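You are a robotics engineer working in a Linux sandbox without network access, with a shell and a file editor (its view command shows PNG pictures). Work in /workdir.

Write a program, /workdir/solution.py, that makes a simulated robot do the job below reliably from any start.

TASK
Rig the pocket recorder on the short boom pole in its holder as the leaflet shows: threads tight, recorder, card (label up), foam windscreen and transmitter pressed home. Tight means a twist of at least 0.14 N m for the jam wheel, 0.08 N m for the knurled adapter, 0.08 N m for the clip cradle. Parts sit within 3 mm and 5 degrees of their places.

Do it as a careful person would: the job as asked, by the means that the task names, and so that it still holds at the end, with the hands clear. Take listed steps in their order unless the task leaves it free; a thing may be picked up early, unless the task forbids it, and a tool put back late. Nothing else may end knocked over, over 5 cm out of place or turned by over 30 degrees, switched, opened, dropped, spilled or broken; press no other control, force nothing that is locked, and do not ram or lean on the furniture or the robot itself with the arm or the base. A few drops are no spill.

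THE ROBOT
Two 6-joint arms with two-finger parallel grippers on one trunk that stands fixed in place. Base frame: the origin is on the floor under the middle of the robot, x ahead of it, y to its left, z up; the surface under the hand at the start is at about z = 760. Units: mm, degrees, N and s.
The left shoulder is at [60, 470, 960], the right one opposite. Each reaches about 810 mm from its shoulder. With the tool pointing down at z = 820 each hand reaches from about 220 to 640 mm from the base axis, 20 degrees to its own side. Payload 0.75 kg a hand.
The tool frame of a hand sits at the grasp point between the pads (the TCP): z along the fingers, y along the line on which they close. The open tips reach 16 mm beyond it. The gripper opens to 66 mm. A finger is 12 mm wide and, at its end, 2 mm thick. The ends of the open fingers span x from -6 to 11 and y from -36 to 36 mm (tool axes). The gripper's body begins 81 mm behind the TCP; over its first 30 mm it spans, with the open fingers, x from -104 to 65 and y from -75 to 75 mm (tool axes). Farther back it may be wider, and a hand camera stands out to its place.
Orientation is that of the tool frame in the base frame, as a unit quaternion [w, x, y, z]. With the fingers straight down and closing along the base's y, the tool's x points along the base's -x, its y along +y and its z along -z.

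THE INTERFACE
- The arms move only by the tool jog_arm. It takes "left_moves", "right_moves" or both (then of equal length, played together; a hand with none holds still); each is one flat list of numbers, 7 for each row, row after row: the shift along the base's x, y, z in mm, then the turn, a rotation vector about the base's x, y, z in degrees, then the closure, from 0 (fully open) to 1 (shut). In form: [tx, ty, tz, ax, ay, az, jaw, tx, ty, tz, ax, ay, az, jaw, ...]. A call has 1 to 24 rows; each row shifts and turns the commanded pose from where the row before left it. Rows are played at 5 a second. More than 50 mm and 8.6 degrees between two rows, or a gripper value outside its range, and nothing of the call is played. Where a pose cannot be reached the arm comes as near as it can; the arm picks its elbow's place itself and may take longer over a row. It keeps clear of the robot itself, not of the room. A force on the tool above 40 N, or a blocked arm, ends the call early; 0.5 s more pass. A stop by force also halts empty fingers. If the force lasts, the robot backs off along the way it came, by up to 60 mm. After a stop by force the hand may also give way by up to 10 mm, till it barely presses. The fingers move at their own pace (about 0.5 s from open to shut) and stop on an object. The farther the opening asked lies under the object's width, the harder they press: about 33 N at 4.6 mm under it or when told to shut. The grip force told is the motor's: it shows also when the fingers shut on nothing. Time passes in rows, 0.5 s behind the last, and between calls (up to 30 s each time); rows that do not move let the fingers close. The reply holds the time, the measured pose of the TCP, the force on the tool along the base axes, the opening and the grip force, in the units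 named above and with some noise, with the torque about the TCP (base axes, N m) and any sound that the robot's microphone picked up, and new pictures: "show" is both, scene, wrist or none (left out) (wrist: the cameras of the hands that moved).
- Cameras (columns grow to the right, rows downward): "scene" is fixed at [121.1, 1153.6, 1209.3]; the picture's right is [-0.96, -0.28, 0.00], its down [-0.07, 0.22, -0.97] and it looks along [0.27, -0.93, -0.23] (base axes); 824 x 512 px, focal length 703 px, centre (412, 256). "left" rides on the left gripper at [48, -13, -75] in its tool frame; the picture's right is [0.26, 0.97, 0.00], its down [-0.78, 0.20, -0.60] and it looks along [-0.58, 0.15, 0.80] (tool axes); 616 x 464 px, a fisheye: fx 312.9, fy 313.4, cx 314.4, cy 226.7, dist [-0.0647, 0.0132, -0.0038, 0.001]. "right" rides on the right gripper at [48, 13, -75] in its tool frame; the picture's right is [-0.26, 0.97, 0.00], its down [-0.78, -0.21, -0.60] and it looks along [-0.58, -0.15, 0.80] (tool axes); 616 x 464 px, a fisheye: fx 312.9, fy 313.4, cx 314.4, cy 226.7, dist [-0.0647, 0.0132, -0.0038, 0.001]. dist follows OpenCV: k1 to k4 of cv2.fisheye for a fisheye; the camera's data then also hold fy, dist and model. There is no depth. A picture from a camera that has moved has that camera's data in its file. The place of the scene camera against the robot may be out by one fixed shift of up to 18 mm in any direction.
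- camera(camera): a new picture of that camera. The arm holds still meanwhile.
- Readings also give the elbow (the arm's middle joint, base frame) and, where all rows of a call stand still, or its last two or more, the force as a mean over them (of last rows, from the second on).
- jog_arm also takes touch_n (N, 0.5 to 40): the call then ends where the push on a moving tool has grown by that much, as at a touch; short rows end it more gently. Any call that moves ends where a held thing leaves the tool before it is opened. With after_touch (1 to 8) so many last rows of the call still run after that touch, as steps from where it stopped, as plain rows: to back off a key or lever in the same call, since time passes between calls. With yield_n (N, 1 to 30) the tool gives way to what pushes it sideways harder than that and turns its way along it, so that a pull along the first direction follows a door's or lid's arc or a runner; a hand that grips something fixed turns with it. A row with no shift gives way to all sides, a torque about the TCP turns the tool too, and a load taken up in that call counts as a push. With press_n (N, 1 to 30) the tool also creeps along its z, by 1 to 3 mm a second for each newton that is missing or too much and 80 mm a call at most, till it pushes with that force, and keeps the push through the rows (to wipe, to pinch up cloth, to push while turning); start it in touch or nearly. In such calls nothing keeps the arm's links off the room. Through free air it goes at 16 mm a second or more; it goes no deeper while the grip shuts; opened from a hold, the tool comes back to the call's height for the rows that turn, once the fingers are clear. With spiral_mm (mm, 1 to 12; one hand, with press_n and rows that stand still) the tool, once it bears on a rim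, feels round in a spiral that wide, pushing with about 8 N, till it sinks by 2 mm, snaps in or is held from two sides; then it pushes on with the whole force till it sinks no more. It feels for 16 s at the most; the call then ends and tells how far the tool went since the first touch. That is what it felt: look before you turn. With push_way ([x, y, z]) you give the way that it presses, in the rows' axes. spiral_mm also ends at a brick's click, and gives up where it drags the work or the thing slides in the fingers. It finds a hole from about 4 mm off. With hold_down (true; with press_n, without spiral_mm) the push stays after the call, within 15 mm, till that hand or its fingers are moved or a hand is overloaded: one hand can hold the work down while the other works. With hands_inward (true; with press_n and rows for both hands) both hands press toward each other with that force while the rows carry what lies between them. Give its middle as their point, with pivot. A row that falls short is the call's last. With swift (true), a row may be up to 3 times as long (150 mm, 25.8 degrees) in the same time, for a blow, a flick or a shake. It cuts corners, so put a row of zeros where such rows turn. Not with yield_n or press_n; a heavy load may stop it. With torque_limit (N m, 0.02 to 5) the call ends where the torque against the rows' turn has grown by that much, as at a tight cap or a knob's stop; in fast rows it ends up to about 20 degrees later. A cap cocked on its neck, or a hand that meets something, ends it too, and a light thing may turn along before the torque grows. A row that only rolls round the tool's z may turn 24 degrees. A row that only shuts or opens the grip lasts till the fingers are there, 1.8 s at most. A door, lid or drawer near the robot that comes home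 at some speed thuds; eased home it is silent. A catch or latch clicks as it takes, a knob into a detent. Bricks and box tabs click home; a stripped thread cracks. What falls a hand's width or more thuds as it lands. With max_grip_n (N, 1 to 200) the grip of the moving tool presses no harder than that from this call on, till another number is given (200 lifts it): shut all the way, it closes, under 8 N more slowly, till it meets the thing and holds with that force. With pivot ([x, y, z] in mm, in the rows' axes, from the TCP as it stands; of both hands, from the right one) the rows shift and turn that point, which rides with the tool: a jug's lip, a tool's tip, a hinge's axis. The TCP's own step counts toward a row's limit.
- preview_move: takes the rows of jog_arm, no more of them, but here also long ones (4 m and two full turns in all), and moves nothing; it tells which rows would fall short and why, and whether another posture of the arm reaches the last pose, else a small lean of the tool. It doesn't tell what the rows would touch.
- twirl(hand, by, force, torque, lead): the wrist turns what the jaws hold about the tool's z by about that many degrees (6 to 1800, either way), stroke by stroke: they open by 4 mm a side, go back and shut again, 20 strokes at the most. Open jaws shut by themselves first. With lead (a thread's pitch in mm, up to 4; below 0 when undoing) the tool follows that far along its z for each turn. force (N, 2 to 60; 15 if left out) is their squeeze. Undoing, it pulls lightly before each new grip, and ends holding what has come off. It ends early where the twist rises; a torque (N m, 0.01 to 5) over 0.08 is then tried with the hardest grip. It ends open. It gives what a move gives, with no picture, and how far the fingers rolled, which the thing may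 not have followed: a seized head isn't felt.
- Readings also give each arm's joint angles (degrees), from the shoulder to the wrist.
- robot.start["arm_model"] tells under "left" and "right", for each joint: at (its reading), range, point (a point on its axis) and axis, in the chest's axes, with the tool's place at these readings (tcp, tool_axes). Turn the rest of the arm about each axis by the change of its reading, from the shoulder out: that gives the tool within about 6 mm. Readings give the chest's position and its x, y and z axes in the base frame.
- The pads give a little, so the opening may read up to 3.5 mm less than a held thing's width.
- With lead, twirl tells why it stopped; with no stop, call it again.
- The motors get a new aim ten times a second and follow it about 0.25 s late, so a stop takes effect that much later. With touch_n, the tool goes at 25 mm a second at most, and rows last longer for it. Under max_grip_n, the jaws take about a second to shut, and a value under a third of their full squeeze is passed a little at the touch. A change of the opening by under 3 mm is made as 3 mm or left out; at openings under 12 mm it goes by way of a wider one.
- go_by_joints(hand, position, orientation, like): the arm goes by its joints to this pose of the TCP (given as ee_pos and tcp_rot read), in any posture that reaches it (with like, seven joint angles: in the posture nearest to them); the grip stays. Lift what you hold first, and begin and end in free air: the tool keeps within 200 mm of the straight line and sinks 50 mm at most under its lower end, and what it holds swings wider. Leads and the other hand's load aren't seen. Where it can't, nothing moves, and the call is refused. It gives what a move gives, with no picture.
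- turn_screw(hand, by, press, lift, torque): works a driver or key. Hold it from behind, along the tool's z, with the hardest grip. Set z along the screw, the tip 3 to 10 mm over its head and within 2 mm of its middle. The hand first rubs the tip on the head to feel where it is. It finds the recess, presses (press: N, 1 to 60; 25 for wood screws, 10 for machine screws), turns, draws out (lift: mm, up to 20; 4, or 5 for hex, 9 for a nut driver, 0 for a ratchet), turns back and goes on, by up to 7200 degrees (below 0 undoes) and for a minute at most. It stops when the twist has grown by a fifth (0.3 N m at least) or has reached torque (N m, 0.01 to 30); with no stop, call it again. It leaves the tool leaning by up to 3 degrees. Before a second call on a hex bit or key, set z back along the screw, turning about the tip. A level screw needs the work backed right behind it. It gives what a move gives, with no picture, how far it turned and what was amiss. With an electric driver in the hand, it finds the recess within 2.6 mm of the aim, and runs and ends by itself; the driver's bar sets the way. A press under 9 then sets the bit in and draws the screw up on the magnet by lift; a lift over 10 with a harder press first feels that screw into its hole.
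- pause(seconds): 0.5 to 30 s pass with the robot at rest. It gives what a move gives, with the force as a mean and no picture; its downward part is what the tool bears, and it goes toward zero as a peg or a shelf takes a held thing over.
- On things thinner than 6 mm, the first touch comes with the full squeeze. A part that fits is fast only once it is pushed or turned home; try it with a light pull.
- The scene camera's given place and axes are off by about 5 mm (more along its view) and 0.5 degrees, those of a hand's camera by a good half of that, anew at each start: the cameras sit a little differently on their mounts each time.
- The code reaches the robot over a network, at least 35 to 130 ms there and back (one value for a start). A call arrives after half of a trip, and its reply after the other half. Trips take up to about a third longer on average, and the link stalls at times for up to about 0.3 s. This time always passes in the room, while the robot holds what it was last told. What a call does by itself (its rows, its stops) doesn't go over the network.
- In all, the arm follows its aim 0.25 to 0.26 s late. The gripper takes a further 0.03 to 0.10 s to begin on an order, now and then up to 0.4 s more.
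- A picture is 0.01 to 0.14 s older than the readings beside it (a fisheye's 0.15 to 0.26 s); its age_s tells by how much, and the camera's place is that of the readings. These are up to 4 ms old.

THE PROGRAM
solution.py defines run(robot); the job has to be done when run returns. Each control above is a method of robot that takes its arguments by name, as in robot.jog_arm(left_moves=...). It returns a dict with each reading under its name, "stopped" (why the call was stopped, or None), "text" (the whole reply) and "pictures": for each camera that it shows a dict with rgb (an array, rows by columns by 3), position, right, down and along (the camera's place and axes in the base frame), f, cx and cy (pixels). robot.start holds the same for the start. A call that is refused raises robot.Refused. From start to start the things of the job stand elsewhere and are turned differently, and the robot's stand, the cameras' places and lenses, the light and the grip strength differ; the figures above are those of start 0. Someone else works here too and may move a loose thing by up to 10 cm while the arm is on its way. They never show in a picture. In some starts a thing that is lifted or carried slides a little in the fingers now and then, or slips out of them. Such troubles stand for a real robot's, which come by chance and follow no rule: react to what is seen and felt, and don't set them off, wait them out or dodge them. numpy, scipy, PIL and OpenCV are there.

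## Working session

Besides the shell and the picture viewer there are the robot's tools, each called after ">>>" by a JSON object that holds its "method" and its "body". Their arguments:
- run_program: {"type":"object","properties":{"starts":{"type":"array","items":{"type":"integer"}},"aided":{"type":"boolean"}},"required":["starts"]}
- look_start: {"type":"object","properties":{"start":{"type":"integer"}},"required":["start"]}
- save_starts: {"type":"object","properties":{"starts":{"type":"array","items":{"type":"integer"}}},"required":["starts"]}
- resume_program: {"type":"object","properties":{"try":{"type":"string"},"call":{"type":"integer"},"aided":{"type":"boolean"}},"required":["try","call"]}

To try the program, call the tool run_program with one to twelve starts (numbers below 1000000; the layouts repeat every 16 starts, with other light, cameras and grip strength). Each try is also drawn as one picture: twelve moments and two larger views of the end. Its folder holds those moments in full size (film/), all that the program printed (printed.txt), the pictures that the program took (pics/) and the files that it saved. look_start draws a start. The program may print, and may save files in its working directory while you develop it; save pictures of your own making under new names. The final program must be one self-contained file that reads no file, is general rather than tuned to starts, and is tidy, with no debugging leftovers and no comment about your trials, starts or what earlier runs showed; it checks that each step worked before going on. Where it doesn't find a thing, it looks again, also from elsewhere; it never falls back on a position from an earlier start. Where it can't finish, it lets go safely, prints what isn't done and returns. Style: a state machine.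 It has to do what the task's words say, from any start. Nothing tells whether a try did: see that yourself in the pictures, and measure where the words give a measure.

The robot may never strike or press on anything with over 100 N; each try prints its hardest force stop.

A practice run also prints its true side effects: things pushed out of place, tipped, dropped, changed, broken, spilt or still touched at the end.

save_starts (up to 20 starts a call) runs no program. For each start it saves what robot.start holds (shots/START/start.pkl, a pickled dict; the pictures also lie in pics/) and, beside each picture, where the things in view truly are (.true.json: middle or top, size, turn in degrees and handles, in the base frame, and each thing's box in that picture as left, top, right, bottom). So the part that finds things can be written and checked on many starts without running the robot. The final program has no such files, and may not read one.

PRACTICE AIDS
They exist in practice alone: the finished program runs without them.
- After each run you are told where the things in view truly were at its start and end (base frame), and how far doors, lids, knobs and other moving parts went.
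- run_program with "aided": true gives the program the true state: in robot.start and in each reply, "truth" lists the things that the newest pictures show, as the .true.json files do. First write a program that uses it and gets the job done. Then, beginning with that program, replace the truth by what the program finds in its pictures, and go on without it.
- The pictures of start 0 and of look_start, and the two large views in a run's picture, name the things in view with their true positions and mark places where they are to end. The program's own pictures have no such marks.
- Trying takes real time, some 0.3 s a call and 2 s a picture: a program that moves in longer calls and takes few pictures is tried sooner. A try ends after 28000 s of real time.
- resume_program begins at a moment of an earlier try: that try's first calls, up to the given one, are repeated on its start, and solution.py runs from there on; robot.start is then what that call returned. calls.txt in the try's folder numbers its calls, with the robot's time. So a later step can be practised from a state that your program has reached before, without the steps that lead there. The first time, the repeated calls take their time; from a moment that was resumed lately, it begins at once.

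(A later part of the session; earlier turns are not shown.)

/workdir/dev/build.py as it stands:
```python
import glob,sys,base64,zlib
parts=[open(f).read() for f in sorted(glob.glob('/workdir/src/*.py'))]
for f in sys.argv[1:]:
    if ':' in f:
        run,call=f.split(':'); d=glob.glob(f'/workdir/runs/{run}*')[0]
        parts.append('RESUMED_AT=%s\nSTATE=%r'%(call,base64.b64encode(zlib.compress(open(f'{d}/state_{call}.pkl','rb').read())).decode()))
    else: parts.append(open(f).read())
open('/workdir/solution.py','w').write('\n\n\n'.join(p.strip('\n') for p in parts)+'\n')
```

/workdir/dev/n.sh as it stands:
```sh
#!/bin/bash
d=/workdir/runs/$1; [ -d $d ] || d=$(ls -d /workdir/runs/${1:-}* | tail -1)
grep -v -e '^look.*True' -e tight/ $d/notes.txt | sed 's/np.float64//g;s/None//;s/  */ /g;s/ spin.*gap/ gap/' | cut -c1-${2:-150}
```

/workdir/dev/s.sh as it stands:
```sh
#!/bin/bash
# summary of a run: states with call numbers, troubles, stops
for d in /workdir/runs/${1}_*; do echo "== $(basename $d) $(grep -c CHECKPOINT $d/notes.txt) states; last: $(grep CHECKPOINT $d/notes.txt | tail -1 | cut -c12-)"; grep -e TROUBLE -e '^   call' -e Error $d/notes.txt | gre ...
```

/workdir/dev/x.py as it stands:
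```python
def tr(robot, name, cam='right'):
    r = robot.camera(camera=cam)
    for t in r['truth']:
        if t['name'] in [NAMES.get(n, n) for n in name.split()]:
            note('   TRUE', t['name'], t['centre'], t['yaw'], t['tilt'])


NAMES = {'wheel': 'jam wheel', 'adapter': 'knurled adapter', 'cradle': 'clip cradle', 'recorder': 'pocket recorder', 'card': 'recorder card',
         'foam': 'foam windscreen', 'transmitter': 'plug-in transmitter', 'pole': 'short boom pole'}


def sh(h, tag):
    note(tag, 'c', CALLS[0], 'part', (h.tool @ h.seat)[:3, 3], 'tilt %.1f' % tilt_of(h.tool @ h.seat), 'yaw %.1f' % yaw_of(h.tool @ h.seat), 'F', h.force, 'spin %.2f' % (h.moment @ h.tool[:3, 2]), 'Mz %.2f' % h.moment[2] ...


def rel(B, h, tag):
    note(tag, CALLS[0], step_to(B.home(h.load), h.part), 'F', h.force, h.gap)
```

```bash
cd /workdir/dev; ./n.sh 061_start125 150 | grep -v -e '^enter' -e '^press' -e '^crank [0-9]' | head -70
```

```text
CHECKPOINT 739 set in the card
look 0 call 743 right False [ 0.1 0.1 -0. 0. -0. 0. ]
inspect card [ 0.2 0.1 -0. 0. -0.4 -0.1] 0.62 0.27 0.9 TRUTH [-3.5 3.1 1.8] tilt 88/85
recorder [ 0.1 -1. 0.8 -0.2 -0.1 -0. ] -176.2 0.58 stack [76.3 0.6] 0.68
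crank right lean 0 left 43.289847957858
recorder [ 0.1 -0.7 0.6 0.2 -0.2 0. ] -179.3 0.65 stack [77. 0.6] 0.63
refit card [-5.8 1.6 -6.3 1. 8.5 0.2] 0.67 0.86 TRUTH [-0.3 0.6 0.9] tilt 89/90
plan card right grip [ 0. 0. -1.] [-1. 0. -0.] 2.1 direct 
refit card [-0.1 0.5 -0.5 -0.8 -0.1 -0.3] 0.96 0.52 TRUTH [0.1 0.3 0.1] tilt 90/90
take card [-0.4 -0.3 -0.5 -0.3 -0.1 0. ] [ 0.1 1.1 -0.4]
look 10 call 800 right False [ 0. -0.1 0.1 0. 0.1 0. ]
inspect card [ 0.9 0.1 0.1 -0.1 -0.5 -0.1] 0.6 0.39 0.9 TRUTH [0.3 1.3 0.2] tilt 89/90
inspect card [-0.5 0.2 0. 0.4 0.6 0. ] 0.7 0.4 0.9 TRUTH [ 0.5 -0.2 0.6] tilt 89/89
sight [ 1. -0.1 -0.8 -0. 0. -0. ] 0.49 0.5
inspect card [ 0.1 -0.1 0. -0.2 -0. -0.1] 0.78 0.4 0.9 TRUTH [ 0.1 -0.2 0.4] tilt 89/90
sight [ 0.6 -0.4 -0. -0. -0. -0. ] 0.56 0.47
inspect card [-0. 0.2 -0. 0.3 -0.5 0.1] 0.72 0.42 0.9 TRUTH [ 0.5 -0.3 0.6] tilt 89/90
sight [ 0.1 -0.1 -0.1 -0. -0. -0. ] 0.54 0.46
near 814 [ 0.6 0.1 30.1 0.2 -0.4 0.2] F [-0.4 -1.4 0.5] 0.9
inspect card [-0.3 -0.2 0.1 -0.1 0.5 0.1] 0.97 0.14 0.9 TRUTH [0.2 0.8 0.7] tilt 89/90
 TRUE recorder card [404.0, -183.0, 919.0] 91.0 90
CHECKPOINT 827 press the card home
 call 843 jog_arm ['heard: snap']
recorder [-0.9 -0.5 0. 0.1 0.1 -0. ] -178.8 0.64 stack [76.4 0.9] 0.55
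fit card [-0.1 0.2 0.7 -0. -0.6 -1. ] 0.84
 TRUE clip cradle [440.0, -147.0, 902.0] -179.0 0
 TRUE recorder card [422.0, -182.0, 919.0] 90.0 90
CHECKPOINT 859 set on the foam
find foam 241 (array([ 50.3, -301.5, 21.7]), array([ 0., 1., -0.]), 0.56, 'TRUTH [-1.7 -1.5 0.4] tilt 90/90')
squarely 0.78
front 1.5587292
plan foam right grip [ 0. -1. -0.2] [-0. 0.2 -1. ] 58.0 direct 
refit foam [ 0.3 -0.5 0.4 0.1 -0. 0.3] 0.77 1.0 TRUTH [-1.2 -1.3 -0.1] tilt 90/90
take foam [-0.7 0.6 -0.4 0.1 -0.1 -0.2] [1.4 0.8 2.2]
inspect foam [ 0.1 -0.6 -0.8 -2.8 0. 0. ] 0.84 0.72 37.8 TRUTH [-1.3 -1.8 0.2] tilt 87/89
inspect foam [-0.1 -0.7 0.1 -1. -0. -0.1] 0.84 0.72 37.8 TRUTH [-0.4 -0.6 0.5] tilt 88/92
sight [ 0. 0. 0. -0. -0. -0.] 0.0 0.0
inspect foam [ 0.2 1.7 -0.3 2.8 0.2 -0.2] 0.84 0.77 56.2 TRUTH [ 0.1 -0. 1.1] tilt 92/93
sight [-0.2 0. -0.1 -0. -0. 0. ] 0.62 0.03
inspect foam [ 0.1 0.5 -0.1 0.9 -0.1 0. ] 0.85 0.77 57.2 TRUTH [0.3 0.2 1.5] tilt 92/92
sight [-0.1 -0.3 0.1 0. -0. 0. ] 0.61 0.05
near 893 [-0.3 -0.1 29.1 2.9 -0.4 0.6] F [ 1. -0.1 -1.1] 57.2
inspect foam [ 0. -0.6 0.1 -1.3 0. -0.2] 0.76 0.78 57.2 TRUTH [-0. 0.5 1.2] tilt 88/89
 TRUE foam windscreen [442.0, -254.0, 919.0] -178.0 89
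CHECKPOINT 903 press the foam home
 call 911 jog_arm ['heard: snap']
recorder [-0.4 -1.3 -0.4 -0. 0.2 0. ] -179.0 0.62 stack [77.2 0.6] 0.58
fit foam [-0.8 0.8 -0.1 -0.5 -0.3 0.2] 0.53
 TRUE clip cradle [440.0, -147.0, 902.0] -179.0 0
 TRUE foam windscreen [442.0, -238.0, 918.0] -179.0 90
CHECKPOINT 928 set in the transmitter
find transmitter 239 (array([ -61.7, -160.6, 8.2]), array([0., 1., 0.]), 0.85, 'TRUTH [-1.6 -0.5 0.4] tilt 89/90')
plug [[2.4, 2.5], [0.2, 0.1]]
plan transmitter right grip [ 0. -1. 0.2] [0. 0.2 1. ] 20.0 direct 
refit transmitter [-0.1 0.3 -0.1 -0.4 0.3 0.2] 0.86 1.0 TRUTH [-1.5 -0.5 0.8] tilt 89/90
take transmitter [ 0.2 -0.4 0. 0.1 -0.5 -0.1] [1.2 0.3 2.2]
inspect transmitter [ 0.2 -0.9 -0. 0.3 -0. -0.1] 0.91 0.67 18.8 TRUTH [-1.1 -1. 0.1] tilt 90/91
inspect transmitter [-0.2 1. 0.2 -0.2 -0.2 -0.5] 0.76 0.66 18.8 TRUTH [0.4 0.6 2.2] tilt 89/90
sight [ 0.2 0.3 1.2 0. -0. 0.1] 0.7 0.78
inspect transmitter [ 0. -0.2 -0. -0.3 0. -0.2] 0.76 0.67 18.8 TRUTH [0.4 1. 1.9] tilt 89/91
sight [-0.1 -0.1 0.2 0. -0. -0.1] 0.71 0.77
inspect transmitter [-0.1 0.4 0. 0.2 0.1 -0. ] 0.76 0.66 18.8 TRUTH [0.7 0.7 2.7] tilt 91/92
sight [-0. 0. 0. 0. -0.1 -0. ] 0.71 0.74
near 959 [ 0.7 -1.1 17.9 2.3 0.1 0. ] F [ 1.7 1.6 -0.8] 18.8
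inspect transmitter [ 0.2 -0.1 -0.1 0.3 -0.2 -0.2] 0.72 0.56 18.8 TRUTH [0.3 0.5 2.3] tilt 90/91
 TRUE plug-in transmitter [439.0, -84.0, 922.0] -179.0 91
CHECKPOINT 969 press the transmitter home
touch right [0. 1. 0.] [ 0. 0. -1.] 4.699773966255676
look 40 call 981 right False [ 0.2 -0. 0. -0. -0.1 0. ]
refit foam [ 0.6 -0.5 -0.1 0.3 0.4 0.4] 0.56 0.8 TRUTH [0. 1.4 0.4] tilt 89/90
```

```bash
cd /workdir/dev; cp -r ../src src_061; python build.py rec.py x.py; df -h /workdir | tail -1
```

```text
/dev/vda        252G   20G   62G  25% /
```

>>> {"method": "run_program", "body": {"starts": [127,133,134,135,136,137,138,139,140,141,142,143], "aided": true}}

```text
start 127: the program ran to its end; ended at 1408 s after 940 calls; force stops 0; side effects: none; picture: runs/062_start127/film.png
truly, at the start (base frame, mm): jam wheel middle [330.0, -239.0, 776.0], turned -105.0 degrees; knurled adapter middle [251.0, -115.0, 780.0], turned 70.0 degrees; clip cradle middle [292.0, 65.0, 790.0], turned -109.0 degrees; pocket recorder middle [406.0, -345.0, 786.0], turned -38.0 degrees; recorder card middle [288.0, -480.0, 789.0], turned -90.0 degrees; foam windscreen middle [438.0, -500.0, 792.0], turned -90.0 degrees; plug-in transmitter middle [275.0, -360.0, 779.0], turned -90.0 degrees; clapperboard middle [604.0, 510.0, 770.0], turned -82.0 degrees; fur windscreen middle [564.0, -240.0, 812.0], turned 11.0 degrees; work board middle [363.0, -200.0, 773.0], turned -90.0 degrees; level rocker middle [639.0, -273.0, 837.0], turned to -0.0 degrees (shut 0.0, open 8.0); record key middle [661.0, -295.0, 821.0], slid to -0.0 (shut 0.0, open 1.0); card flap middle [666.0, -283.0, 836.0], turned to 0.9 degrees (shut 0.0, open 140.0); play key middle [660.0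, -296.0, 801.0], slid to -0.0 (shut 0.0, open 1.0); audio recorder middle [653.0, -272.0, 801.0], turned 11.0 degrees; clapper stick middle [712.0, 526.0, 769.0], turned to 0.0 degrees (shut 0.0, open 45.0)
truly, at the end (base frame, mm): jam wheel middle [439.0, -200.0, 861.0], turned 122.0 degrees; knurled adapter middle [439.0, -200.0, 878.0], turned 169.0 degrees; clip cradle middle [439.0, -197.0, 902.0], turned 179.0 degrees; pocket recorder middle [439.0, -208.0, 918.0], turned 179.0 degrees; recorder card middle [420.0, -232.0, 919.0], turned 89.0 degrees; foam windscreen middle [438.0, -289.0, 918.0], turned 179.0 degrees; plug-in transmitter middle [440.0, -140.0, 922.0], turned 179.0 degrees; rail clamp middle [570.0, -730.0, 798.0], slid to -0.0 (shut -35.0, open 135.0); clapperboard middle [604.0, 510.0, 770.0], turned -82.0 degrees; work board middle [363.0, -200.0, 773.0], turned -90.0 degrees
truly, parts that move: level rocker turns from 0 (shut) to 8 (open) degrees: -0 at the start, -0 to -0 on the way, -0 at the end; record key slides from 0 (shut) to 1 (open) mm: -0 at the start, -0 to -0 on the way, -0 at the end; card flap turns from 0 (shut) to 140 (open) degrees: 0.9 at the start, 0.9 to 0.9 on the way, 0.9 at the end; play key slides from 0 (shut) to 1 (open) mm: -0 at the start, -0 to -0 on the way, -0 at the end; clapper stick turns from 0 (shut) to 45 (open) degrees: 0 at the start, 0 to 0 on the way, 0 at the end; big lock collar turns from 0 (shut) to 120 (open) degrees: 0 at the start, 0 to 0 on the way, 0 at the end; small lock collar turns from 0 (shut) to 120 (open) degrees: 0 at the start, 0 to 0 on the way, 0 at the end; cable tie strap turns from 0 (shut) to 80 (open) degrees: -0 at the start, -0 to -0 on the way, -0 at the end
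The recorder is rigged.

start 133: the program ran to its end; ended at 1902 s after 1336 calls; force stops 0; side effects: none; picture: runs/062_start133/film.png
truly, at the start (base frame, mm): jam wheel middle [310.0, 80.0, 776.0], turned -45.0 degrees; knurled adapter middle [401.0, 350.0, 780.0], turned 24.0 degrees; clip cradle middle [345.0, 280.0, 790.0], turned -90.0 degrees; pocket recorder middle [344.0, -36.0, 786.0], turned -72.0 degrees; recorder card middle [338.0, -280.0, 789.0], turned -90.0 degrees; foam windscreen middle [488.0, -300.0, 792.0], turned -90.0 degrees; plug-in transmitter middle [325.0, -160.0, 779.0], turned -90.0 degrees; work board middle [413.0, 0.0, 773.0], turned -90.0 degrees; short boom pole middle [488.0, 158.0, 821.0], turned -180.0 degrees; fur windscreen middle [615.0, -88.0, 812.0], turned 10.0 degrees; level rocker middle [688.0, -122.0, 837.0], turned to -0.0 degrees (shut 0.0, open 8.0); card flap middle [715.0, -133.0, 836.0], turned to 0.9 degrees (shut 0.0, open 140.0); audio recorder middle [703.0, -122.0, 801.0], turned 10.0 degrees
truly, at the end (base frame, mm): jam wheel middle [488.0, 0.0, 861.0], turned -15.0 degrees; clip cradle middle [488.0, 3.0, 902.0], turned -179.0 degrees; pocket recorder middle [488.0, -8.0, 918.0], turned 180.0 degrees; recorder card middle [469.0, -32.0, 919.0], turned 90.0 degrees; foam windscreen middle [488.0, -88.0, 918.0], turned 180.0 degrees; plug-in transmitter middle [488.0, 60.0, 922.0], turned 180.0 degrees; rail clamp middle [620.0, -530.0, 798.0], slid to -0.0 (shut -35.0, open 135.0); red wing screw middle [620.0, -587.0, 796.0], turned to 0.0 degrees (shut 0.0, open 120.0)
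truly, parts that move: level rocker turns from 0 (shut) to 8 (open) degrees: -0 at the start, -0 to -0 on the way, -0 at the end; card flap turns from 0 (shut) to 140 (open) degrees: 0.9 at the start, 0.9 to 0.9 on the way, 0.9 at the end; rail clamp slides from -35 (shut) to 135 (open) mm: -0 at the start, -0 to -0 on the way, -0 at the end; red wing screw turns from 0 (shut) to 120 (open) degrees: 0 at the start, 0 to 0 on the way, 0 at the end; desk stand clutch turns from 0 (shut) to 120 (open) degrees: 0 at the start, 0 to 0 on the way, 0 at the end; desk stand column slides from 0 (shut) to 65 (open) mm: -0 at the start, -0 to -0 on the way, -0 at the end; cable tie strap turns from 0 (shut) to 80 (open) degrees: -0 at the start, -0 to -0 on the way, -0 at the end; small lock collar turns from 0 (shut) to 120 (open) degrees: 0 at the start, 0 to 0 on the way, 0 at the end
The recorder is rigged.

start 134: the program ran to its end; ended at 1647 s after 1048 calls; force stops 0; side effects: none; picture: runs/062_start134/film.png
truly, at the start (base frame, mm): jam wheel middle [323.0, -220.0, 776.0], turned -96.0 degrees; knurled adapter middle [352.0, 64.0, 780.0], turned 8.0 degrees; clip cradle middle [359.0, 142.0, 790.0], turned -86.0 degrees; pocket recorder middle [469.0, -306.0, 786.0], turned 23.0 degrees; recorder card middle [338.0, -430.0, 789.0], turned -90.0 degrees; foam windscreen middle [488.0, -450.0, 792.0], turned -90.0 degrees; plug-in transmitter middle [325.0, -310.0, 779.0], turned -90.0 degrees; short boom pole middle [488.0, 7.0, 821.0], turned 180.0 degrees; work board middle [413.0, -150.0, 773.0], turned -90.0 degrees; fur windscreen middle [625.0, -177.0, 812.0], turned 11.0 degrees; leaflet middle [684.0, 187.0, 893.0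], turned -89.0 degrees
truly, at the end (base frame, mm): jam wheel middle [490.0, -149.0, 861.0], turned 131.0 degrees; knurled adapter middle [490.0, -149.0, 878.0], turned 175.0 degrees; clip cradle middle [490.0, -147.0, 902.0], turned 180.0 degrees; pocket recorder middle [490.0, -158.0, 918.0], turned 180.0 degrees; recorder card middle [471.0, -181.0, 919.0], turned 90.0 degrees; foam windscreen middle [489.0, -238.0, 918.0], turned 180.0 degrees; plug-in transmitter middle [490.0, -90.0, 922.0], turned 180.0 degrees; rail clamp middle [620.0, -680.0, 798.0], slid to -0.0 (shut -35.0, open 135.0); clapperboard middle [668.0, 573.0, 770.0], turned -82.0 degrees
truly, parts that move: rail clamp slides from -35 (shut) to 135 (open) mm: -0 at the start, -0 to -0 on the way, -0 at the end; clapper stick turns from 0 (shut) to 45 (open) degrees: 0 at the start, 0 to 0 on the way, 0 at the end; big lock collar turns from 0 (shut) to 120 (open) degrees: 0 at the start, 0 to 0 on the way, 0 at the end; cable tie strap turns from 0 (shut) to 80 (open) degrees: -0 at the start, -0 to -0 on the way, -0 at the end; small lock collar turns from 0 (shut) to 120 (open) degrees: 0 at the start, 0 to 0 on the way, 0 at the end; lock wheel turns from 0 (shut) to 180 (open) degrees: 0 at the start, 0 to 0 on the way, 0 at the end; level rocker turns from 0 (shut) to 8 (open) degrees: -0 at the start, -0 to -0 on the way, -0 at the end; red wing screw turns from 0 (shut) to 120 (open) degrees: 0 at the start, 0 to 0 on the way, 0 at the end
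The recorder is rigged.

start 135: the program ran to its end; ended at 1550 s after 1043 calls; force stops 0; side effects: none; picture: runs/062_start135/film.png
truly, at the start (base frame, mm): jam wheel middle [325.0, 307.0, 776.0], turned -74.0 degrees; knurled adapter middle [328.0, 252.0, 780.0], turned -83.0 degrees; clip cradle middle [361.0, 25.0, 791.0], turned 137.0 degrees; pocket recorder middle [416.0, -212.0, 786.0], turned -152.0 degrees; recorder card middle [338.0, -330.0, 789.0], turned -90.0 degrees; foam windscreen middle [488.0, -350.0, 792.0], turned -90.0 degrees; plug-in transmitter middle [325.0, -210.0, 779.0], turned -90.0 degrees; short boom pole middle [488.0, 108.0, 821.0], turned -180.0 degrees; work board middle [413.0, -50.0, 773.0], turned -90.0 degrees; fur windscreen middle [617.0, -95.0, 812.0], turned 10.0 degrees
truly, at the end (base frame, mm): jam wheel middle [489.0, -50.0, 861.0], turned 6.0 degrees; knurled adapter middle [489.0, -50.0, 878.0], turned -153.0 degrees; clip cradle middle [489.0, -48.0, 902.0], turned -180.0 degrees; pocket recorder middle [489.0, -59.0, 918.0], turned 180.0 degrees; recorder card middle [471.0, -82.0, 919.0], turned 90.0 degrees; foam windscreen middle [489.0, -139.0, 918.0], turned 180.0 degrees; plug-in transmitter middle [489.0, 9.0, 922.0], turned 180.0 degrees; rail clamp middle [620.0, -580.0, 798.0], slid to -0.0 (shut -35.0, open 135.0); desk stand clutch middle [660.0, -810.0, 886.0], turned to 0.0 degrees (shut 0.0, open 120.0); desk stand column middle [660.0, -810.0, 868.0], slid to -0.0 (shut 0.0, open 65.0)
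truly, parts that move: rail clamp slides from -35 (shut) to 135 (open) mm: -0 at the start, -0 to -0 on the way, -0 at the end; desk stand column slides from 0 (shut) to 65 (open) mm: -0 at the start, -0 to -0 on the way, -0 at the end; clapper stick turns from 0 (shut) to 45 (open) degrees: 0 at the start, 0 to 0 on the way, 0 at the end; desk stand clutch turns from 0 (shut) to 120 (open) degrees: 0 at the start, 0 to 0 on the way, 0 at the end; cable tie strap turns from 0 (shut) to 80 (open) degrees: -0 at the start, -0 to -0 on the way, -0 at the end; big lock collar turns from 0 (shut) to 120 (open) degrees: 0 at the start, 0 to 0 on the way, 0 at the end; small lock collar turns from 0 (shut) to 120 (open) degrees: 0 at the start, 0 to 0 on the way, 0 at the end; lock wheel turns from 0 (shut) to 180 (open) degrees: 0 at the start, 0 to 0 on the way, 0 at the end
set in the transmitter: the transmitter is no longer where it was
The recorder is rigged.

start 136: the program ran to its end; ended at 1517 s after 1019 calls; force stops 0; side effects: none; picture: runs/062_start136/film.png
truly, at the start (base frame, mm): jam wheel middle [312.0, 169.0, 776.0], turned -129.0 degrees; knurled adapter middle [401.0, 97.0, 780.0], turned -113.0 degrees; clip cradle middle [356.0, 303.0, 791.0], turned -153.0 degrees; pocket recorder middle [449.0, -101.0, 786.0], turned -105.0 degrees; recorder card middle [338.0, -180.0, 789.0], turned -90.0 degrees; foam windscreen middle [488.0, -200.0, 792.0], turned -90.0 degrees; plug-in transmitter middle [325.0, -60.0, 779.0], turned -90.0 degrees; work board middle [413.0, 100.0, 773.0], turned -90.0 degrees; short boom pole middle [488.0, 257.0, 821.0], turned 180.0 degrees; leaflet middle [690.0, 424.0, 893.0], turned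 -86.0 degrees; fur windscreen middle [652.0, 57.0, 812.0], turned 14.0 degrees; audio recorder middle [743.0, 30.0, 801.0], turned 14.0 degrees; card flap middle [756.0, 20.0, 836.0], turned to 0.9 degrees (shut 0.0, open 140.0)
truly, at the end (base frame, mm): jam wheel middle [490.0, 99.0, 861.0], turned -171.0 degrees; knurled adapter middle [490.0, 99.0, 878.0], turned -79.0 degrees; clip cradle middle [490.0, 101.0, 902.0], turned -180.0 degrees; pocket recorder middle [490.0, 90.0, 918.0], turned 180.0 degrees; recorder card middle [472.0, 67.0, 919.0], turned 90.0 degrees; foam windscreen middle [490.0, 10.0, 918.0], turned 180.0 degrees; plug-in transmitter middle [490.0, 158.0, 922.0], turned 180.0 degrees; desk stand clutch middle [660.0, -660.0, 886.0], turned to 0.0 degrees (shut 0.0, open 120.0); red wing screw middle [620.0, -487.0, 796.0], turned to 0.0 degrees (shut 0.0, open 120.0); desk stand column middle [660.0, -660.0, 868.0], slid to -0.0 (shut 0.0, open 65.0); rail clamp middle [620.0, -430.0, 798.0], slid to -0.0 (shut -35.0, open 135.0); short boom pole middle [490.0, 256.0, 821.0], turned -180.0 degrees; leaflet middle [690.0, 424.0, 893.0], turned -86.0 degrees; desk stand middle [660.0, -660.0, 816.0], turned -90.0 degrees
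truly, parts that move: card flap turns from 0 (shut) to 140 (open) degrees: 0.9 at the start, 0.9 to 0.9 on the way, 0.9 at the end; desk stand clutch turns from 0 (shut) to 120 (open) degrees: 0 at the start, 0 to 0 on the way, 0 at the end; red wing screw turns from 0 (shut) to 120 (open) degrees: 0 at the start, 0 to 0 on the way, 0 at the end; desk stand column slides from 0 (shut) to 65 (open) mm: -0 at the start, -0 to -0 on the way, -0 at the end; rail clamp slides from -35 (shut) to 135 (open) mm: -0 at the start, -0 to -0 on the way, -0 at the end; cable tie strap turns from 0 (shut) to 80 (open) degrees: -0 at the start, -0 to -0 on the way, -0 at the end; lock wheel turns from 0 (shut) to 180 (open) degrees: 0 at the start, 0 to 0 on the way, 0 at the end; record key slides from 0 (shut) to 1 (open) mm: -0 at the start, -0 to -0 on the way, -0 at the end
The recorder is rigged.

start 137: the program ran to its end; ended at 1588 s after 1060 calls; force stops 0; side effects: none; picture: runs/062_start137/film.png
truly, at the start (base frame, mm): jam wheel middle [324.0, -268.0, 776.0], turned 143.0 degrees; knurled adapter middle [305.0, -195.0, 780.0], turned 99.0 degrees; clip cradle middle [312.0, 143.0, 791.0], turned -40.0 degrees; pocket recorder middle [398.0, -386.0, 786.0], turned 71.0 degrees; recorder card middle [288.0, -480.0, 789.0], turned -90.0 degrees; foam windscreen middle [438.0, -500.0, 792.0], turned -90.0 degrees; plug-in transmitter middle [275.0, -360.0, 779.0], turned -90.0 degrees; short boom pole middle [438.0, -42.0, 821.0], turned -180.0 degrees; work board middle [363.0, -200.0, 773.0], turned -90.0 degrees; leaflet middle [630.0, 75.0, 893.0], turned -90.0 degrees; fur windscreen middle [565.0, -288.0, 812.0], turned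 10.0 degrees; card flap middle [665.0, -333.0, 836.0], turned to 0.9 degrees (shut 0.0, open 140.0); audio recorder middle [653.0, -322.0, 801.0], turned 10.0 degrees
truly, at the end (base frame, mm): jam wheel middle [439.0, -200.0, 861.0], turned 123.0 degrees; knurled adapter middle [439.0, -200.0, 878.0], turned 135.0 degrees; clip cradle middle [439.0, -198.0, 902.0], turned 180.0 degrees; pocket recorder middle [439.0, -209.0, 918.0], turned 180.0 degrees; recorder card middle [420.0, -232.0, 919.0], turned 90.0 degrees; foam windscreen middle [438.0, -289.0, 918.0], turned 180.0 degrees; plug-in transmitter middle [439.0, -141.0, 922.0], turned 179.0 degrees; rail clamp middle [570.0, -730.0, 798.0], slid to -0.0 (shut -35.0, open 135.0); fur windscreen middle [565.0, -288.0, 812.0], turned 10.0 degrees; level rocker middle [638.0, -322.0, 837.0], turned to -0.0 degrees (shut 0.0, open 8.0); record key middle [660.0, -345.0, 821.0], slid to -0.0 (shut 0.0, open 1.0); work board middle [363.0, -200.0, 773.0], turned -90.0 degrees
truly, parts that move: card flap turns from 0 (shut) to 140 (open) degrees: 0.9 at the start, 0.9 to 0.9 on the way, 0.9 at the end; rail clamp slides from -35 (shut) to 135 (open) mm: -0 at the start, -0 to -0 on the way, -0 at the end; cable tie strap turns from 0 (shut) to 80 (open) degrees: -0 at the start, -0 to -0 on the way, -0 at the end; lock wheel turns from 0 (shut) to 180 (open) degrees: 0 at the start, 0 to 0 on the way, 0 at the end; record key slides from 0 (shut) to 1 (open) mm: -0 at the start, -0 to -0 on the way, -0 at the end; play key slides from 0 (shut) to 1 (open) mm: -0 at the start, -0 to -0 on the way, -0 at the end; stop key slides from 0 (shut) to 1 (open) mm: -0 at the start, -0 to -0 on the way, -0 at the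 end; desk stand clutch turns from 0 (shut) to 120 (open) degrees: 0 at the start, 0 to 0 on the way, 0 at the end
start the cradle: the cradle has slid in the fingers
The recorder is rigged.

start 138: the program ran to its end; ended at 1371 s after 926 calls; force stops 0; side effects: none; picture: runs/062_start138/film.png
truly, at the start (base frame, mm): jam wheel middle [312.0, -226.0, 776.0], turned -165.0 degrees; knurled adapter middle [267.0, -158.0, 780.0], turned 52.0 degrees; clip cradle middle [338.0, 187.0, 791.0], turned 3.0 degrees; pocket recorder middle [373.0, -333.0, 786.0], turned -9.0 degrees; recorder card middle [288.0, -430.0, 789.0], turned -90.0 degrees; foam windscreen middle [438.0, -450.0, 792.0], turned -90.0 degrees; plug-in transmitter middle [275.0, -310.0, 779.0], turned -90.0 degrees; short boom pole middle [438.0, 7.0, 821.0], turned 180.0 degrees; work board middle [363.0, -150.0, 773.0], turned -90.0 degrees; fur windscreen middle [565.0, -225.0, 812.0], turned 11.0 degrees; level rocker middle [639.0, -258.0, 837.0], turned to -0.0 degrees (shut 0.0, open 8.0); leaflet middle [625.0, 139.0, 893.0], turned -89.0 degrees; card flap middle [666.0, -269.0, 836.0], turned to 0.9 degrees (shut 0.0, open 140.0); record key middle [661.0, -281.0, 821.0], slid to -0.0 (shut 0.0, open 1.0); play key middle [660.0, -281.0, 801.0], slid to -0.0 (shut 0.0, open 1.0); audio recorder middle [654.0, -258.0, 801.0], turned 11.0 degrees
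truly, at the end (base frame, mm): jam wheel middle [438.0, -150.0, 861.0], turned -122.0 degrees; knurled adapter middle [438.0, -150.0, 878.0], turned 168.0 degrees; clip cradle middle [438.0, -148.0, 902.0], turned -180.0 degrees; pocket recorder middle [438.0, -159.0, 918.0], turned -180.0 degrees; recorder card middle [419.0, -182.0, 919.0], turned 90.0 degrees; foam windscreen middle [438.0, -239.0, 918.0], turned -180.0 degrees; plug-in transmitter middle [438.0, -90.0, 922.0], turned -180.0 degrees; rail clamp middle [570.0, -680.0, 798.0], slid to -0.0 (shut -35.0, open 135.0); clapperboard middle [609.0, 525.0, 770.0], turned -82.0 degrees
truly, parts that move: level rocker turns from 0 (shut) to 8 (open) degrees: -0 at the start, -0 to -0 on the way, -0 at the end; card flap turns from 0 (shut) to 140 (open) degrees: 0.9 at the start, 0.9 to 0.9 on the way, 0.9 at the end; record key slides from 0 (shut) to 1 (open) mm: -0 at the start, -0 to -0 on the way, -0 at the end; play key slides from 0 (shut) to 1 (open) mm: -0 at the start, -0 to -0 on the way, -0 at the end; rail clamp slides from -35 (shut) to 135 (open) mm: -0 at the start, -0 to -0 on the way, -0 at the end; clapper stick turns from 0 (shut) to 45 (open) degrees: 0 at the start, 0 to 0 on the way, 0 at the end; big lock collar turns from 0 (shut) to 120 (open) degrees: 0 at the start, 0 to 0 on the way, 0 at the end; small lock collar turns from 0 (shut) to 120 (open) degrees: 0 at the start, 0 to 0 on the way, 0 at the end
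The recorder is rigged.

start 139: the program ran to its end; ended at 1346 s after 919 calls; force stops 0; side effects: none; picture: runs/062_start139/film.png
truly, at the start (base frame, mm): jam wheel middle [293.0, -74.0, 776.0], turned -134.0 degrees; knurled adapter middle [325.0, -160.0, 780.0], turned -6.0 degrees; clip cradle middle [284.0, 64.0, 790.0], turned -56.0 degrees; pocket recorder middle [380.0, -333.0, 786.0], turned -177.0 degrees; recorder card middle [288.0, -480.0, 789.0], turned -90.0 degrees; foam windscreen middle [438.0, -500.0, 792.0], turned -90.0 degrees; plug-in transmitter middle [275.0, -360.0, 779.0], turned -90.0 degrees; work board middle [363.0, -200.0, 773.0], turned -90.0 degrees; clapperboard middle [600.0, 476.0, 770.0], turned -81.0 degrees; fur windscreen middle [572.0, -275.0, 812.0], turned 12.0 degrees; clapper stick middle [708.0, 493.0, 769.0], turned to 0.0 degrees (shut 0.0, open 45.0)
truly, at the end (base frame, mm): jam wheel middle [440.0, -200.0, 861.0], turned -104.0 degrees; knurled adapter middle [440.0, -200.0, 878.0], turned -177.0 degrees; clip cradle middle [440.0, -197.0, 902.0], turned -180.0 degrees; pocket recorder middle [440.0, -208.0, 918.0], turned -180.0 degrees; recorder card middle [421.0, -232.0, 919.0], turned 90.0 degrees; foam windscreen middle [440.0, -289.0, 918.0], turned -180.0 degrees; plug-in transmitter middle [440.0, -140.0, 922.0], turned 180.0 degrees; rail clamp middle [570.0, -730.0, 798.0], slid to -0.0 (shut -35.0, open 135.0); clapperboard middle [600.0, 476.0, 770.0], turned -81.0 degrees; red wing screw middle [570.0, -787.0, 796.0], turned to 0.0 degrees (shut 0.0, open 120.0); fur windscreen middle [572.0, -275.0, 812.0], turned 12.0 degrees; work board middle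 [363.0, -200.0, 773.0], turned -90.0 degrees
truly, parts that move: clapper stick turns from 0 (shut) to 45 (open) degrees: 0 at the start, 0 to 0 on the way, 0 at the end; rail clamp slides from -35 (shut) to 135 (open) mm: -0 at the start, -0 to -0 on the way, -0 at the end; red wing screw turns from 0 (shut) to 120 (open) degrees: 0 at the start, 0 to 0 on the way, 0 at the end; big lock collar turns from 0 (shut) to 120 (open) degrees: 0 at the start, 0 to 0 on the way, 0 at the end; small lock collar turns from 0 (shut) to 120 (open) degrees: 0 at the start, 0 to 0 on the way, 0 at the end; cable tie strap turns from 0 (shut) to 80 (open) degrees: -0 at the start, -0 to -0 on the way, -0 at the end; lock wheel turns from 0 (shut) to 180 (open) degrees: 0 at the start, 0 to 0 on the way, 0 at the end; menu key slides from 0 (shut) to 1 (open) mm: -0 at the start, -0 to -0 on the way, -0 at the end
The recorder is rigged.

start 140: the program ran to its end; ended at 1491 s after 998 calls; force stops 0; side effects: none; picture: runs/062_start140/film.png
truly, at the start (base frame, mm): jam wheel middle [363.0, -15.0, 776.0], turned 65.0 degrees; knurled adapter middle [400.0, -200.0, 780.0], turned -104.0 degrees; clip cradle middle [359.0, 91.0, 791.0], turned 55.0 degrees; pocket recorder middle [332.0, -249.0, 786.0], turned -8.0 degrees; recorder card middle [338.0, -480.0, 789.0], turned -90.0 degrees; foam windscreen middle [488.0, -500.0, 792.0], turned -90.0 degrees; plug-in transmitter middle [325.0, -360.0, 779.0], turned -90.0 degrees; short boom pole middle [488.0, -43.0, 821.0], turned 180.0 degrees; work board middle [413.0, -200.0, 773.0], turned -90.0 degrees; fur windscreen middle [625.0, -252.0, 812.0], turned 11.0 degrees; leaflet middle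 [681.0, 112.0, 893.0], turned -89.0 degrees; card flap middle [727.0, -295.0, 836.0], turned to 0.9 degrees (shut 0.0, open 140.0); audio recorder middle [714.0, -284.0, 801.0], turned 12.0 degrees; lock wheel middle [731.0, -233.0, 800.0], turned to 0.0 degrees (shut 0.0, open 180.0); recorder cradle middle [738.0, -279.0, 800.0], turned 12.0 degrees
truly, at the end (base frame, mm): jam wheel middle [489.0, -200.0, 861.0], turned -102.0 degrees; knurled adapter middle [489.0, -200.0, 878.0], turned -51.0 degrees; clip cradle middle [489.0, -197.0, 902.0], turned 179.0 degrees; pocket recorder middle [489.0, -208.0, 918.0], turned 179.0 degrees; recorder card middle [469.0, -231.0, 919.0], turned 89.0 degrees; foam windscreen middle [487.0, -289.0, 918.0], turned 179.0 degrees; plug-in transmitter middle [491.0, -140.0, 922.0], turned 178.0 degrees; rail clamp middle [620.0, -730.0, 798.0], slid to -0.0 (shut -35.0, open 135.0); clapperboard middle [661.0, 498.0, 770.0], turned -82.0 degrees
truly, parts that move: card flap turns from 0 (shut) to 140 (open) degrees: 0.9 at the start, 0.9 to 0.9 on the way, 0.9 at the end; lock wheel turns from 0 (shut) to 180 (open) degrees: 0 at the start, 0 to 0 on the way, 0 at the end; rail clamp slides from -35 (shut) to 135 (open) mm: -0 at the start, -0 to -0 on the way, -0 at the end; clapper stick turns from 0 (shut) to 45 (open) degrees: 0 at the start, 0 to 0 on the way, 0 at the end; desk stand clutch turns from 0 (shut) to 120 (open) degrees: 0 at the start, 0 to 0 on the way, 0 at the end; desk stand column slides from 0 (shut) to 65 (open) mm: -0 at the start, -0 to -0 on the way, -0 at the end; red wing screw turns from 0 (shut) to 120 (open) degrees: 0 at the start, 0 to 0 on the way, 0 at the end; level rocker turns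 from 0 (shut) to 8 (open) degrees: -0 at the start, -0 to -0 on the way, -0 at the end
The recorder is rigged.

start 141: the program ran to its end; ended at 1569 s after 987 calls; force stops 0; side effects: none; picture: runs/062_start141/film.png
truly, at the start (base frame, mm): jam wheel middle [305.0, 82.0, 776.0], turned 114.0 degrees; knurled adapter middle [329.0, -155.0, 780.0], turned 38.0 degrees; clip cradle middle [299.0, 224.0, 791.0], turned 101.0 degrees; pocket recorder middle [384.0, -534.0, 786.0], turned -73.0 degrees; recorder card middle [288.0, -430.0, 789.0], turned -90.0 degrees; foam windscreen middle [438.0, -450.0, 792.0], turned -90.0 degrees; plug-in transmitter middle [275.0, -310.0, 779.0], turned -90.0 degrees; short boom pole middle [438.0, 7.0, 821.0], turned 180.0 degrees; work board middle [363.0, -150.0, 773.0], turned -90.0 degrees; leaflet middle [641.0, 124.0, 893.0], turned -88.0 degrees; fur windscreen middle [592.0, -241.0, 812.0], turned 12.0 degrees
truly, at the end (base frame, mm): jam wheel middle [439.0, -150.0, 861.0], turned 15.0 degrees; knurled adapter middle [439.0, -150.0, 878.0], turned 165.0 degrees; clip cradle middle [439.0, -147.0, 902.0], turned -180.0 degrees; pocket recorder middle [439.0, -158.0, 918.0], turned -180.0 degrees; recorder card middle [421.0, -182.0, 919.0], turned 90.0 degrees; foam windscreen middle [440.0, -239.0, 918.0], turned -180.0 degrees; plug-in transmitter middle [439.0, -90.0, 922.0], turned 180.0 degrees; rail clamp middle [570.0, -680.0, 798.0], slid to -0.0 (shut -35.0, open 135.0); clapperboard middle [615.0, 510.0, 770.0], turned -81.0 degrees
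truly, parts that move: rail clamp slides from -35 (shut) to 135 (open) mm: -0 at the start, -0 to -0 on the way, -0 at the end; big lock collar turns from 0 (shut) to 120 (open) degrees: 0 at the start, 0 to 0 on the way, 0 at the end; small lock collar turns from 0 (shut) to 120 (open) degrees: 0 at the start, 0 to 0 on the way, 0 at the end; cable tie strap turns from 0 (shut) to 80 (open) degrees: -0 at the start, -0 to -0 on the way, -0 at the end; record key slides from 0 (shut) to 1 (open) mm: -0 at the start, -0 to -0 on the way, -0 at the end; play key slides from 0 (shut) to 1 (open) mm: -0 at the start, -0 to -0 on the way, -0 at the end; card flap turns from 0 (shut) to 140 (open) degrees: 0.9 at the start, 0.9 to 0.9 on the way, 0.9 at the end; stop key slides from 0 (shut) to 1 (open) mm: -0 at the start, -0 to -0 on the way, -0 at the end
The recorder is rigged.

start 142: the program ran to its end; ended at 1589 s after 1035 calls; force stops 0; side effects: none; picture: runs/062_start142/film.png
truly, at the start (base frame, mm): jam wheel middle [326.0, 4.0, 776.0], turned -43.0 degrees; knurled adapter middle [478.0, -138.0, 780.0], turned 137.0 degrees; clip cradle middle [352.0, 209.0, 791.0], turned 108.0 degrees; pocket recorder middle [358.0, -99.0, 786.0], turned -139.0 degrees; recorder card middle [338.0, -330.0, 789.0], turned -90.0 degrees; foam windscreen middle [488.0, -350.0, 792.0], turned -90.0 degrees; plug-in transmitter middle [325.0, -210.0, 779.0], turned -90.0 degrees; short boom pole middle [488.0, 107.0, 821.0], turned 180.0 degrees; work board middle [413.0, -50.0, 773.0], turned -90.0 degrees; fur windscreen middle [644.0, -126.0, 812.0], turned 13.0 degrees; leaflet middle [691.0, 239.0, 893.0], turned -87.0 degrees
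truly, at the end (base frame, mm): jam wheel middle [490.0, -49.0, 861.0], turned 20.0 degrees; knurled adapter middle [490.0, -49.0, 878.0], turned 75.0 degrees; clip cradle middle [490.0, -47.0, 902.0], turned -179.0 degrees; pocket recorder middle [490.0, -58.0, 918.0], turned -180.0 degrees; recorder card middle [473.0, -82.0, 919.0], turned 90.0 degrees; foam windscreen middle [491.0, -138.0, 918.0], turned -180.0 degrees; plug-in transmitter middle [490.0, 10.0, 922.0], turned -180.0 degrees; rail clamp middle [620.0, -580.0, 798.0], slid to -0.0 (shut -35.0, open 135.0); desk stand clutch middle [660.0, -810.0, 886.0], turned to 0.0 degrees (shut 0.0, open 120.0); desk stand column middle [660.0, -810.0, 868.0], slid to -0.0 (shut 0.0, open 65.0); clapperboard middle [662.0, 625.0, 770.0], turned -80.0 degrees
truly, parts that move: rail clamp slides from -35 (shut) to 135 (open) mm: -0 at the start, -0 to -0 on the way, -0 at the end; red wing screw turns from 0 (shut) to 120 (open) degrees: 0 at the start, 0 to 0 on the way, 0 at the end; desk stand clutch turns from 0 (shut) to 120 (open) degrees: 0 at the start, 0 to 0 on the way, 0 at the end; desk stand column slides from 0 (shut) to 65 (open) mm: -0 at the start, -0 to -0 on the way, -0 at the end; clapper stick turns from 0 (shut) to 45 (open) degrees: 0 at the start, 0 to 0 on the way, 0 at the end; big lock collar turns from 0 (shut) to 120 (open) degrees: 0 at the start, 0 to 0 on the way, 0 at the end; small lock collar turns from 0 (shut) to 120 (open) degrees: 0 at the start, 0 to 0 on the way, 0 at the end; cable tie strap turns from 0 (shut) to 80 (open) degrees: -0 at the start, -0 to -0 on the way, -0 at the end
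The recorder is rigged.

start 143: the program ran to its end; ended at 1382 s after 929 calls; force stops 0; side effects: none; picture: runs/062_start143/film.png
truly, at the start (base frame, mm): jam wheel middle [330.0, -239.0, 776.0], turned -105.0 degrees; knurled adapter middle [251.0, -115.0, 780.0], turned 70.0 degrees; clip cradle middle [292.0, 65.0, 790.0], turned -109.0 degrees; pocket recorder middle [406.0, -345.0, 786.0], turned -38.0 degrees; recorder card middle [288.0, -480.0, 789.0], turned -90.0 degrees; foam windscreen middle [438.0, -500.0, 792.0], turned -90.0 degrees; plug-in transmitter middle [275.0, -360.0, 779.0], turned -90.0 degrees; short boom pole middle [438.0, -42.0, 821.0], turned -180.0 degrees; work board middle [363.0, -200.0, 773.0], turned -90.0 degrees; leaflet middle [622.0, 124.0, 893.0], turned -89.0 degrees; fur windscreen middle [564.0, -240.0, 812.0], turned 11.0 degrees
truly, at the end (base frame, mm): jam wheel middle [439.0, -200.0, 861.0], turned -165.0 degrees; knurled adapter middle [439.0, -200.0, 878.0], turned 151.0 degrees; clip cradle middle [439.0, -197.0, 902.0], turned 180.0 degrees; pocket recorder middle [439.0, -208.0, 918.0], turned -180.0 degrees; recorder card middle [420.0, -232.0, 919.0], turned 90.0 degrees; foam windscreen middle [439.0, -289.0, 918.0], turned -180.0 degrees; plug-in transmitter middle [439.0, -140.0, 922.0], turned -180.0 degrees; rail clamp middle [570.0, -730.0, 798.0], slid to -0.0 (shut -35.0, open 135.0); clapperboard middle [604.0, 510.0, 770.0], turned -82.0 degrees; work board middle [363.0, -200.0, 773.0], turned -90.0 degrees
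truly, parts that move: rail clamp slides from -35 (shut) to 135 (open) mm: -0 at the start, -0 to -0 on the way, -0 at the end; big lock collar turns from 0 (shut) to 120 (open) degrees: 0 at the start, 0 to 0 on the way, 0 at the end; small lock collar turns from 0 (shut) to 120 (open) degrees: 0 at the start, 0 to 0 on the way, 0 at the end; cable tie strap turns from 0 (shut) to 80 (open) degrees: -0 at the start, -0 to -0 on the way, -0 at the end; level rocker turns from 0 (shut) to 8 (open) degrees: -0 at the start, -0 to -0 on the way, -0 at the end; lock wheel turns from 0 (shut) to 180 (open) degrees: 0 at the start, 0 to 0 on the way, 0 at the end; record key slides from 0 (shut) to 1 (open) mm: -0 at the start, -0 to -0 on the way, -0 at the end; play key slides from 0 (shut) to 1 (open) mm: -0 at the start, -0 to -0 on the way, -0 at the end
The recorder is rigged.
```

```bash
cd /workdir/dev; ./s.sh 062; grep CHECKPOINT ../runs/062_start133/notes.txt | cut -c12- | tr '\n' ';'; cat final.py; python final.py; cp ../solution.py final_063.py
```

```text
== 062_start127 17 states; last: 915 leave the rig tight
== 062_start133 17 states; last: 1309 leave the rig tight
== 062_start134 17 states; last: 1024 leave the rig tight
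== 062_start135 18 states; last: 1019 leave the rig tight
TROUBLE 853 set in the transmitter the transmitter is no longer where it was 
== 062_start136 17 states; last: 993 leave the rig tight
== 062_start137 18 states; last: 1034 leave the rig tight
TROUBLE 466 start the cradle the cradle has slid in the fingers 
== 062_start138 17 states; last: 902 leave the rig tight
== 062_start139 17 states; last: 895 leave the rig tight
== 062_start140 17 states; last: 971 leave the rig tight
== 062_start141 17 states; last: 962 leave the rig tight
== 062_start142 17 states; last: 1007 leave the rig tight
== 062_start143 17 states; last: 903 leave the rig tight
0 find the board;4 find the parts;43 start the wheel;87 tighten the wheel;246 start the adapter;348 tighten the adapter;743 start the cradle;822 tighten the cradle;938 set in the recorder;1010 press the recorder home;1036 set in the card;1087 press the card home;1115 set on the foam;1158 press the foam home;1182 set in the transmitter;1251 press the transmitter home;1309 leave the rig tight;import glob,re,ast,builtins
text='\n\n\n'.join(open(f).read().strip('\n') for f in sorted(glob.glob('/workdir/src/*.py')))+'\n'
lines=[l for l in text.split('\n') if not re.match(r'\s*(note|sh|rel|TW\.append|enter_state)\(',l) and not re.match(r'\s*if .*: note\(',l)]
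text='\n'.join(lines); tree=ast.parse(text)
open('/workdir/solution.py','w').write(text)
loads=[n.id for n in ast.walk(tree) if isinstance(n,ast.Name) and isinstance(n.ctx,ast.Load)]+[n.attr for n in ast.walk(tree) if isinstance(n,ast.Attribute) and isinstance(n.ctx,ast.Load)]
defs=set(dir(builtins))
for n in ast.walk(tree):
    if isinstance(n,(ast.FunctionDef,ast.ClassDef)):
        defs.add(n.name)
        if n.name not in loads and n.name not in('run','__init__'): print('unused',n.name)
    if isinstance(n,ast.FunctionDef):
        own={m.id for m in ast.walk(n) if isinstance(m,ast.Name) and isinstance(m.ctx,ast.Load)}
        for m in ast.walk(n):
            v=m.id if isinstance(m,ast.Name) and isinstance(m.ctx,ast.Store) else m.arg if isinstance(m,ast.arg) else None
            if v and v not in own and v not in('_','self'): print('unused local',n.name,v)
    if isinstance(n,ast.Name) and isinstance(n.ctx,ast.Store):
        defs.add(n.id)
        if n.id not in loads and n.id!='_': print('unused name',n.id)
    if isinstance(n,ast.Attribute) and isinstance(n.ctx,ast.Store) and n.attr not in loads: print('unused attr',n.attr)
    if isinstance(n,ast.arg): defs.add(n.arg)
    if isinstance(n,ast.ExceptHandler): defs.add(n.name)
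    if isinstance(n,(ast.Import,ast.ImportFrom)):
        for a in n.names:
            defs.add(a.asname or a.name)
            if (a.asname or a.name) not in loads: print('unused import',a.name)
print('undefined',{n.id for n in ast.walk(tree) if isinstance(n,ast.Name)}-defs)
print(len(lines),'lines; longest',max(map(len,lines)),'; over 125:',sum(len(l)>125 for l in lines))
undefined set()
2797 lines; longest 125 ; over 125: 0
```

```bash
cd /workdir/dev; ./n.sh 062_start133 170 | awk '/tighten the adapter/{f=1} /start the cradle/{f=0} f' | head -60; ./n.sh 062_start133 170 | awk '/start the adapter/{f=1} /tighten the adapter/{f=0} f' | tail -22
```

```text
CHECKPOINT 348 tighten the adapter
height adapter [ 74.9 0.2 100.1] 164.9 0.42
sweep adapter right 8 lean 30
friction [0.06 0.04 0.05 0.05 0.03 0.03]
stroke 370 960 [-3 -3] 16.5 
stroke 378 900 [-5 -4] 17.2 
stroke 385 840 [-10 -2] 16.8 
stroke 395 780 [-10 -9] 16.5 
stroke 402 720 [ -7 -11] 17.2 
stroke 411 660 [-10 -6] 16.8 
stroke 417 600 [-14 -11] 16.5 
stroke 424 540 [ -8 -11] 17.2 
stroke 431 480 [-5 -4] 16.8 
stroke 438 420 [-10 -8] 16.5 
stroke 444 360 [-2 -8] 17.2 
stroke 451 300 [-6 -1] 16.8 
stroke 457 240 [-6 -2] 16.5 
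stroke 469 180 [-4 -1] 16.8 
stroke 477 120 [-6 -5 7] 16.8 
stroke 489 60 [ -7 -2 5 -11 -6 -2 -9 -2] 16.5 
stroke 505 0 [ -5 -11 -5 -10 -13 -6 -2 2] 16.8 
stroke 524 -60 [ 2 16 14 8 0 10 25 16] 17.2 
stroke 544 -120 [13 18 8 0 -1 6 24 17] 17.2 
stroke 566 -180 [12 24 13 5 -2 9 22 22] 17.2 
stroke 585 -240 [10 22 16 11 1 9 24 19] 16.8 
stroke 602 -300 [12 21 17 10 -2 5 25 24] 16.8 
stroke 623 -360 [18 23 9 6 -1 7 30 25] 17.2 
stroke 646 -420 [17 12 6 2 -2 6 24 23] 17.2 
stroke 664 -480 [19 18 6 4 -7 6 20 18] 17.2 
stroke 684 -540 [14 23 9 5 0 12 26 16] 17.2 
stroke 703 -600 [ 9 17 12 11 -2 3 26 17] 17.2 
stroke 721 -660 [23 27 9 10 0 12 25 15] 17.2 
stroke 733 -683 [22 18 15] 17.2 
height adapter [74.2 0.2 95.7] -1.2 0.45
 TRUE knurled adapter [487.0, 0.0, 878.0] -16.0 0
plan adapter left grip [ 0. -0.7 -0.7] [-0. 0.7 -0.7] 18.0 relay (array([-101.3, 64.6, 0. ]), array([0., 0., 1.]))
refit adapter [ 0.2 -0.1 0.1 0.6 -0.3 -0. ] 0.69 1.0 TRUTH [-0.8 1.7 0.1] tilt 90/90
take adapter [ 0.5 0. -0.4 0.4 -0.2 0.5] [ 0.5 0.6 -1.3]
inspect adapter [-0.1 0.3 0. -0.2 -0.3 0. ] 0.59 0.67 16.8 TRUTH [-0.7 1.9 0. ] tilt 90/91
inspect adapter [-0. -0.1 0.1 -1.4 -0.3 0. ] 0.63 0.66 16.8 TRUTH [-0.2 0.3 -0.3] tilt 1/1
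find adapter 239 (array([-99.3, 64.3, 0.4]), array([-0., 0., 1.]), 0.54, 'TRUTH [-0.4 0.3 0.2] tilt 0/0')
plan adapter right grip [-0.4 -0.2 -0.9] [ 0.8 0.4 -0.5] 18.0 direct 
refit adapter [ 0.2 0. -0.2 0.1 0. -1.6] 0.78 1.0 TRUTH [-0.4 0.1 0. ] tilt 0/0
take adapter [-0.2 -1.4 -0.2 -0.4 0.7 -0.1] [3. 2.4 0.1]
inspect adapter [ 0.1 -0.2 0.4 0.5 0.1 -0. ] 0.72 0.65 17.2 TRUTH [-1. 0.4 0.3] tilt 0/2
inspect adapter [ 0.3 0.3 0.3 0.2 0.3 -0. ] 0.64 0.65 16.8 TRUTH [ 0.1 -0.8 1.5] tilt 0/1
over c 331 part [ 75.7 0.7 104.4] tilt 0.4 yaw -134.9 F [-3.4 -3.5 -1.2] gap 16.8
inspect adapter [ 0. -0.1 -0.3 -0.1 0.3 -0. ] 0.43 0.64 16.8 TRUTH [0.4 0.4 0.1] tilt 0/0
plunged c 334 part [ 75.6 0.4 100. ] tilt 0.2 yaw -134.7 F [-13.2 -13.1 3.8] gap 16.8
inspect adapter [-0.1 -0.1 0. -0.2 0.4 0. ] 0.44 0.64 16.8 TRUTH [-0.3 -0.2 0.1] tilt 0/0
plunged c 337 part [ 75.8 0.8 100.1] tilt 0.2 yaw -134.9 F [6.3 5.3 0.3] gap 16.8
seated c 338 part [75.8 1. 99.9] tilt 0.3 yaw -134.5 F [-13. -12.7 6.4] gap 16.8
seated c 339 part [ 75.8 0.9 100. ] tilt 0.4 yaw -134.9 F [5.9 4.5 5.7] gap 16.8
turned c 340 part [76. 1.1 99.9] tilt 0.3 yaw 165.0 F [-8.1 -7.9 5.3] gap 16.8
inspect adapter [ 0.1 0.2 0.2 -0.5 1. 0. ] 0.42 0.63 16.8 TRUTH [-0. 0.5 1.2] tilt 1/0
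pulled c 343 part [ 75.3 0.5 100.4] tilt 1.1 yaw 164.7 F [ 3.7 4. -9. ] gap 16.8
 TRUE knurled adapter [488.0, 0.0, 882.0] -63.0 0
```

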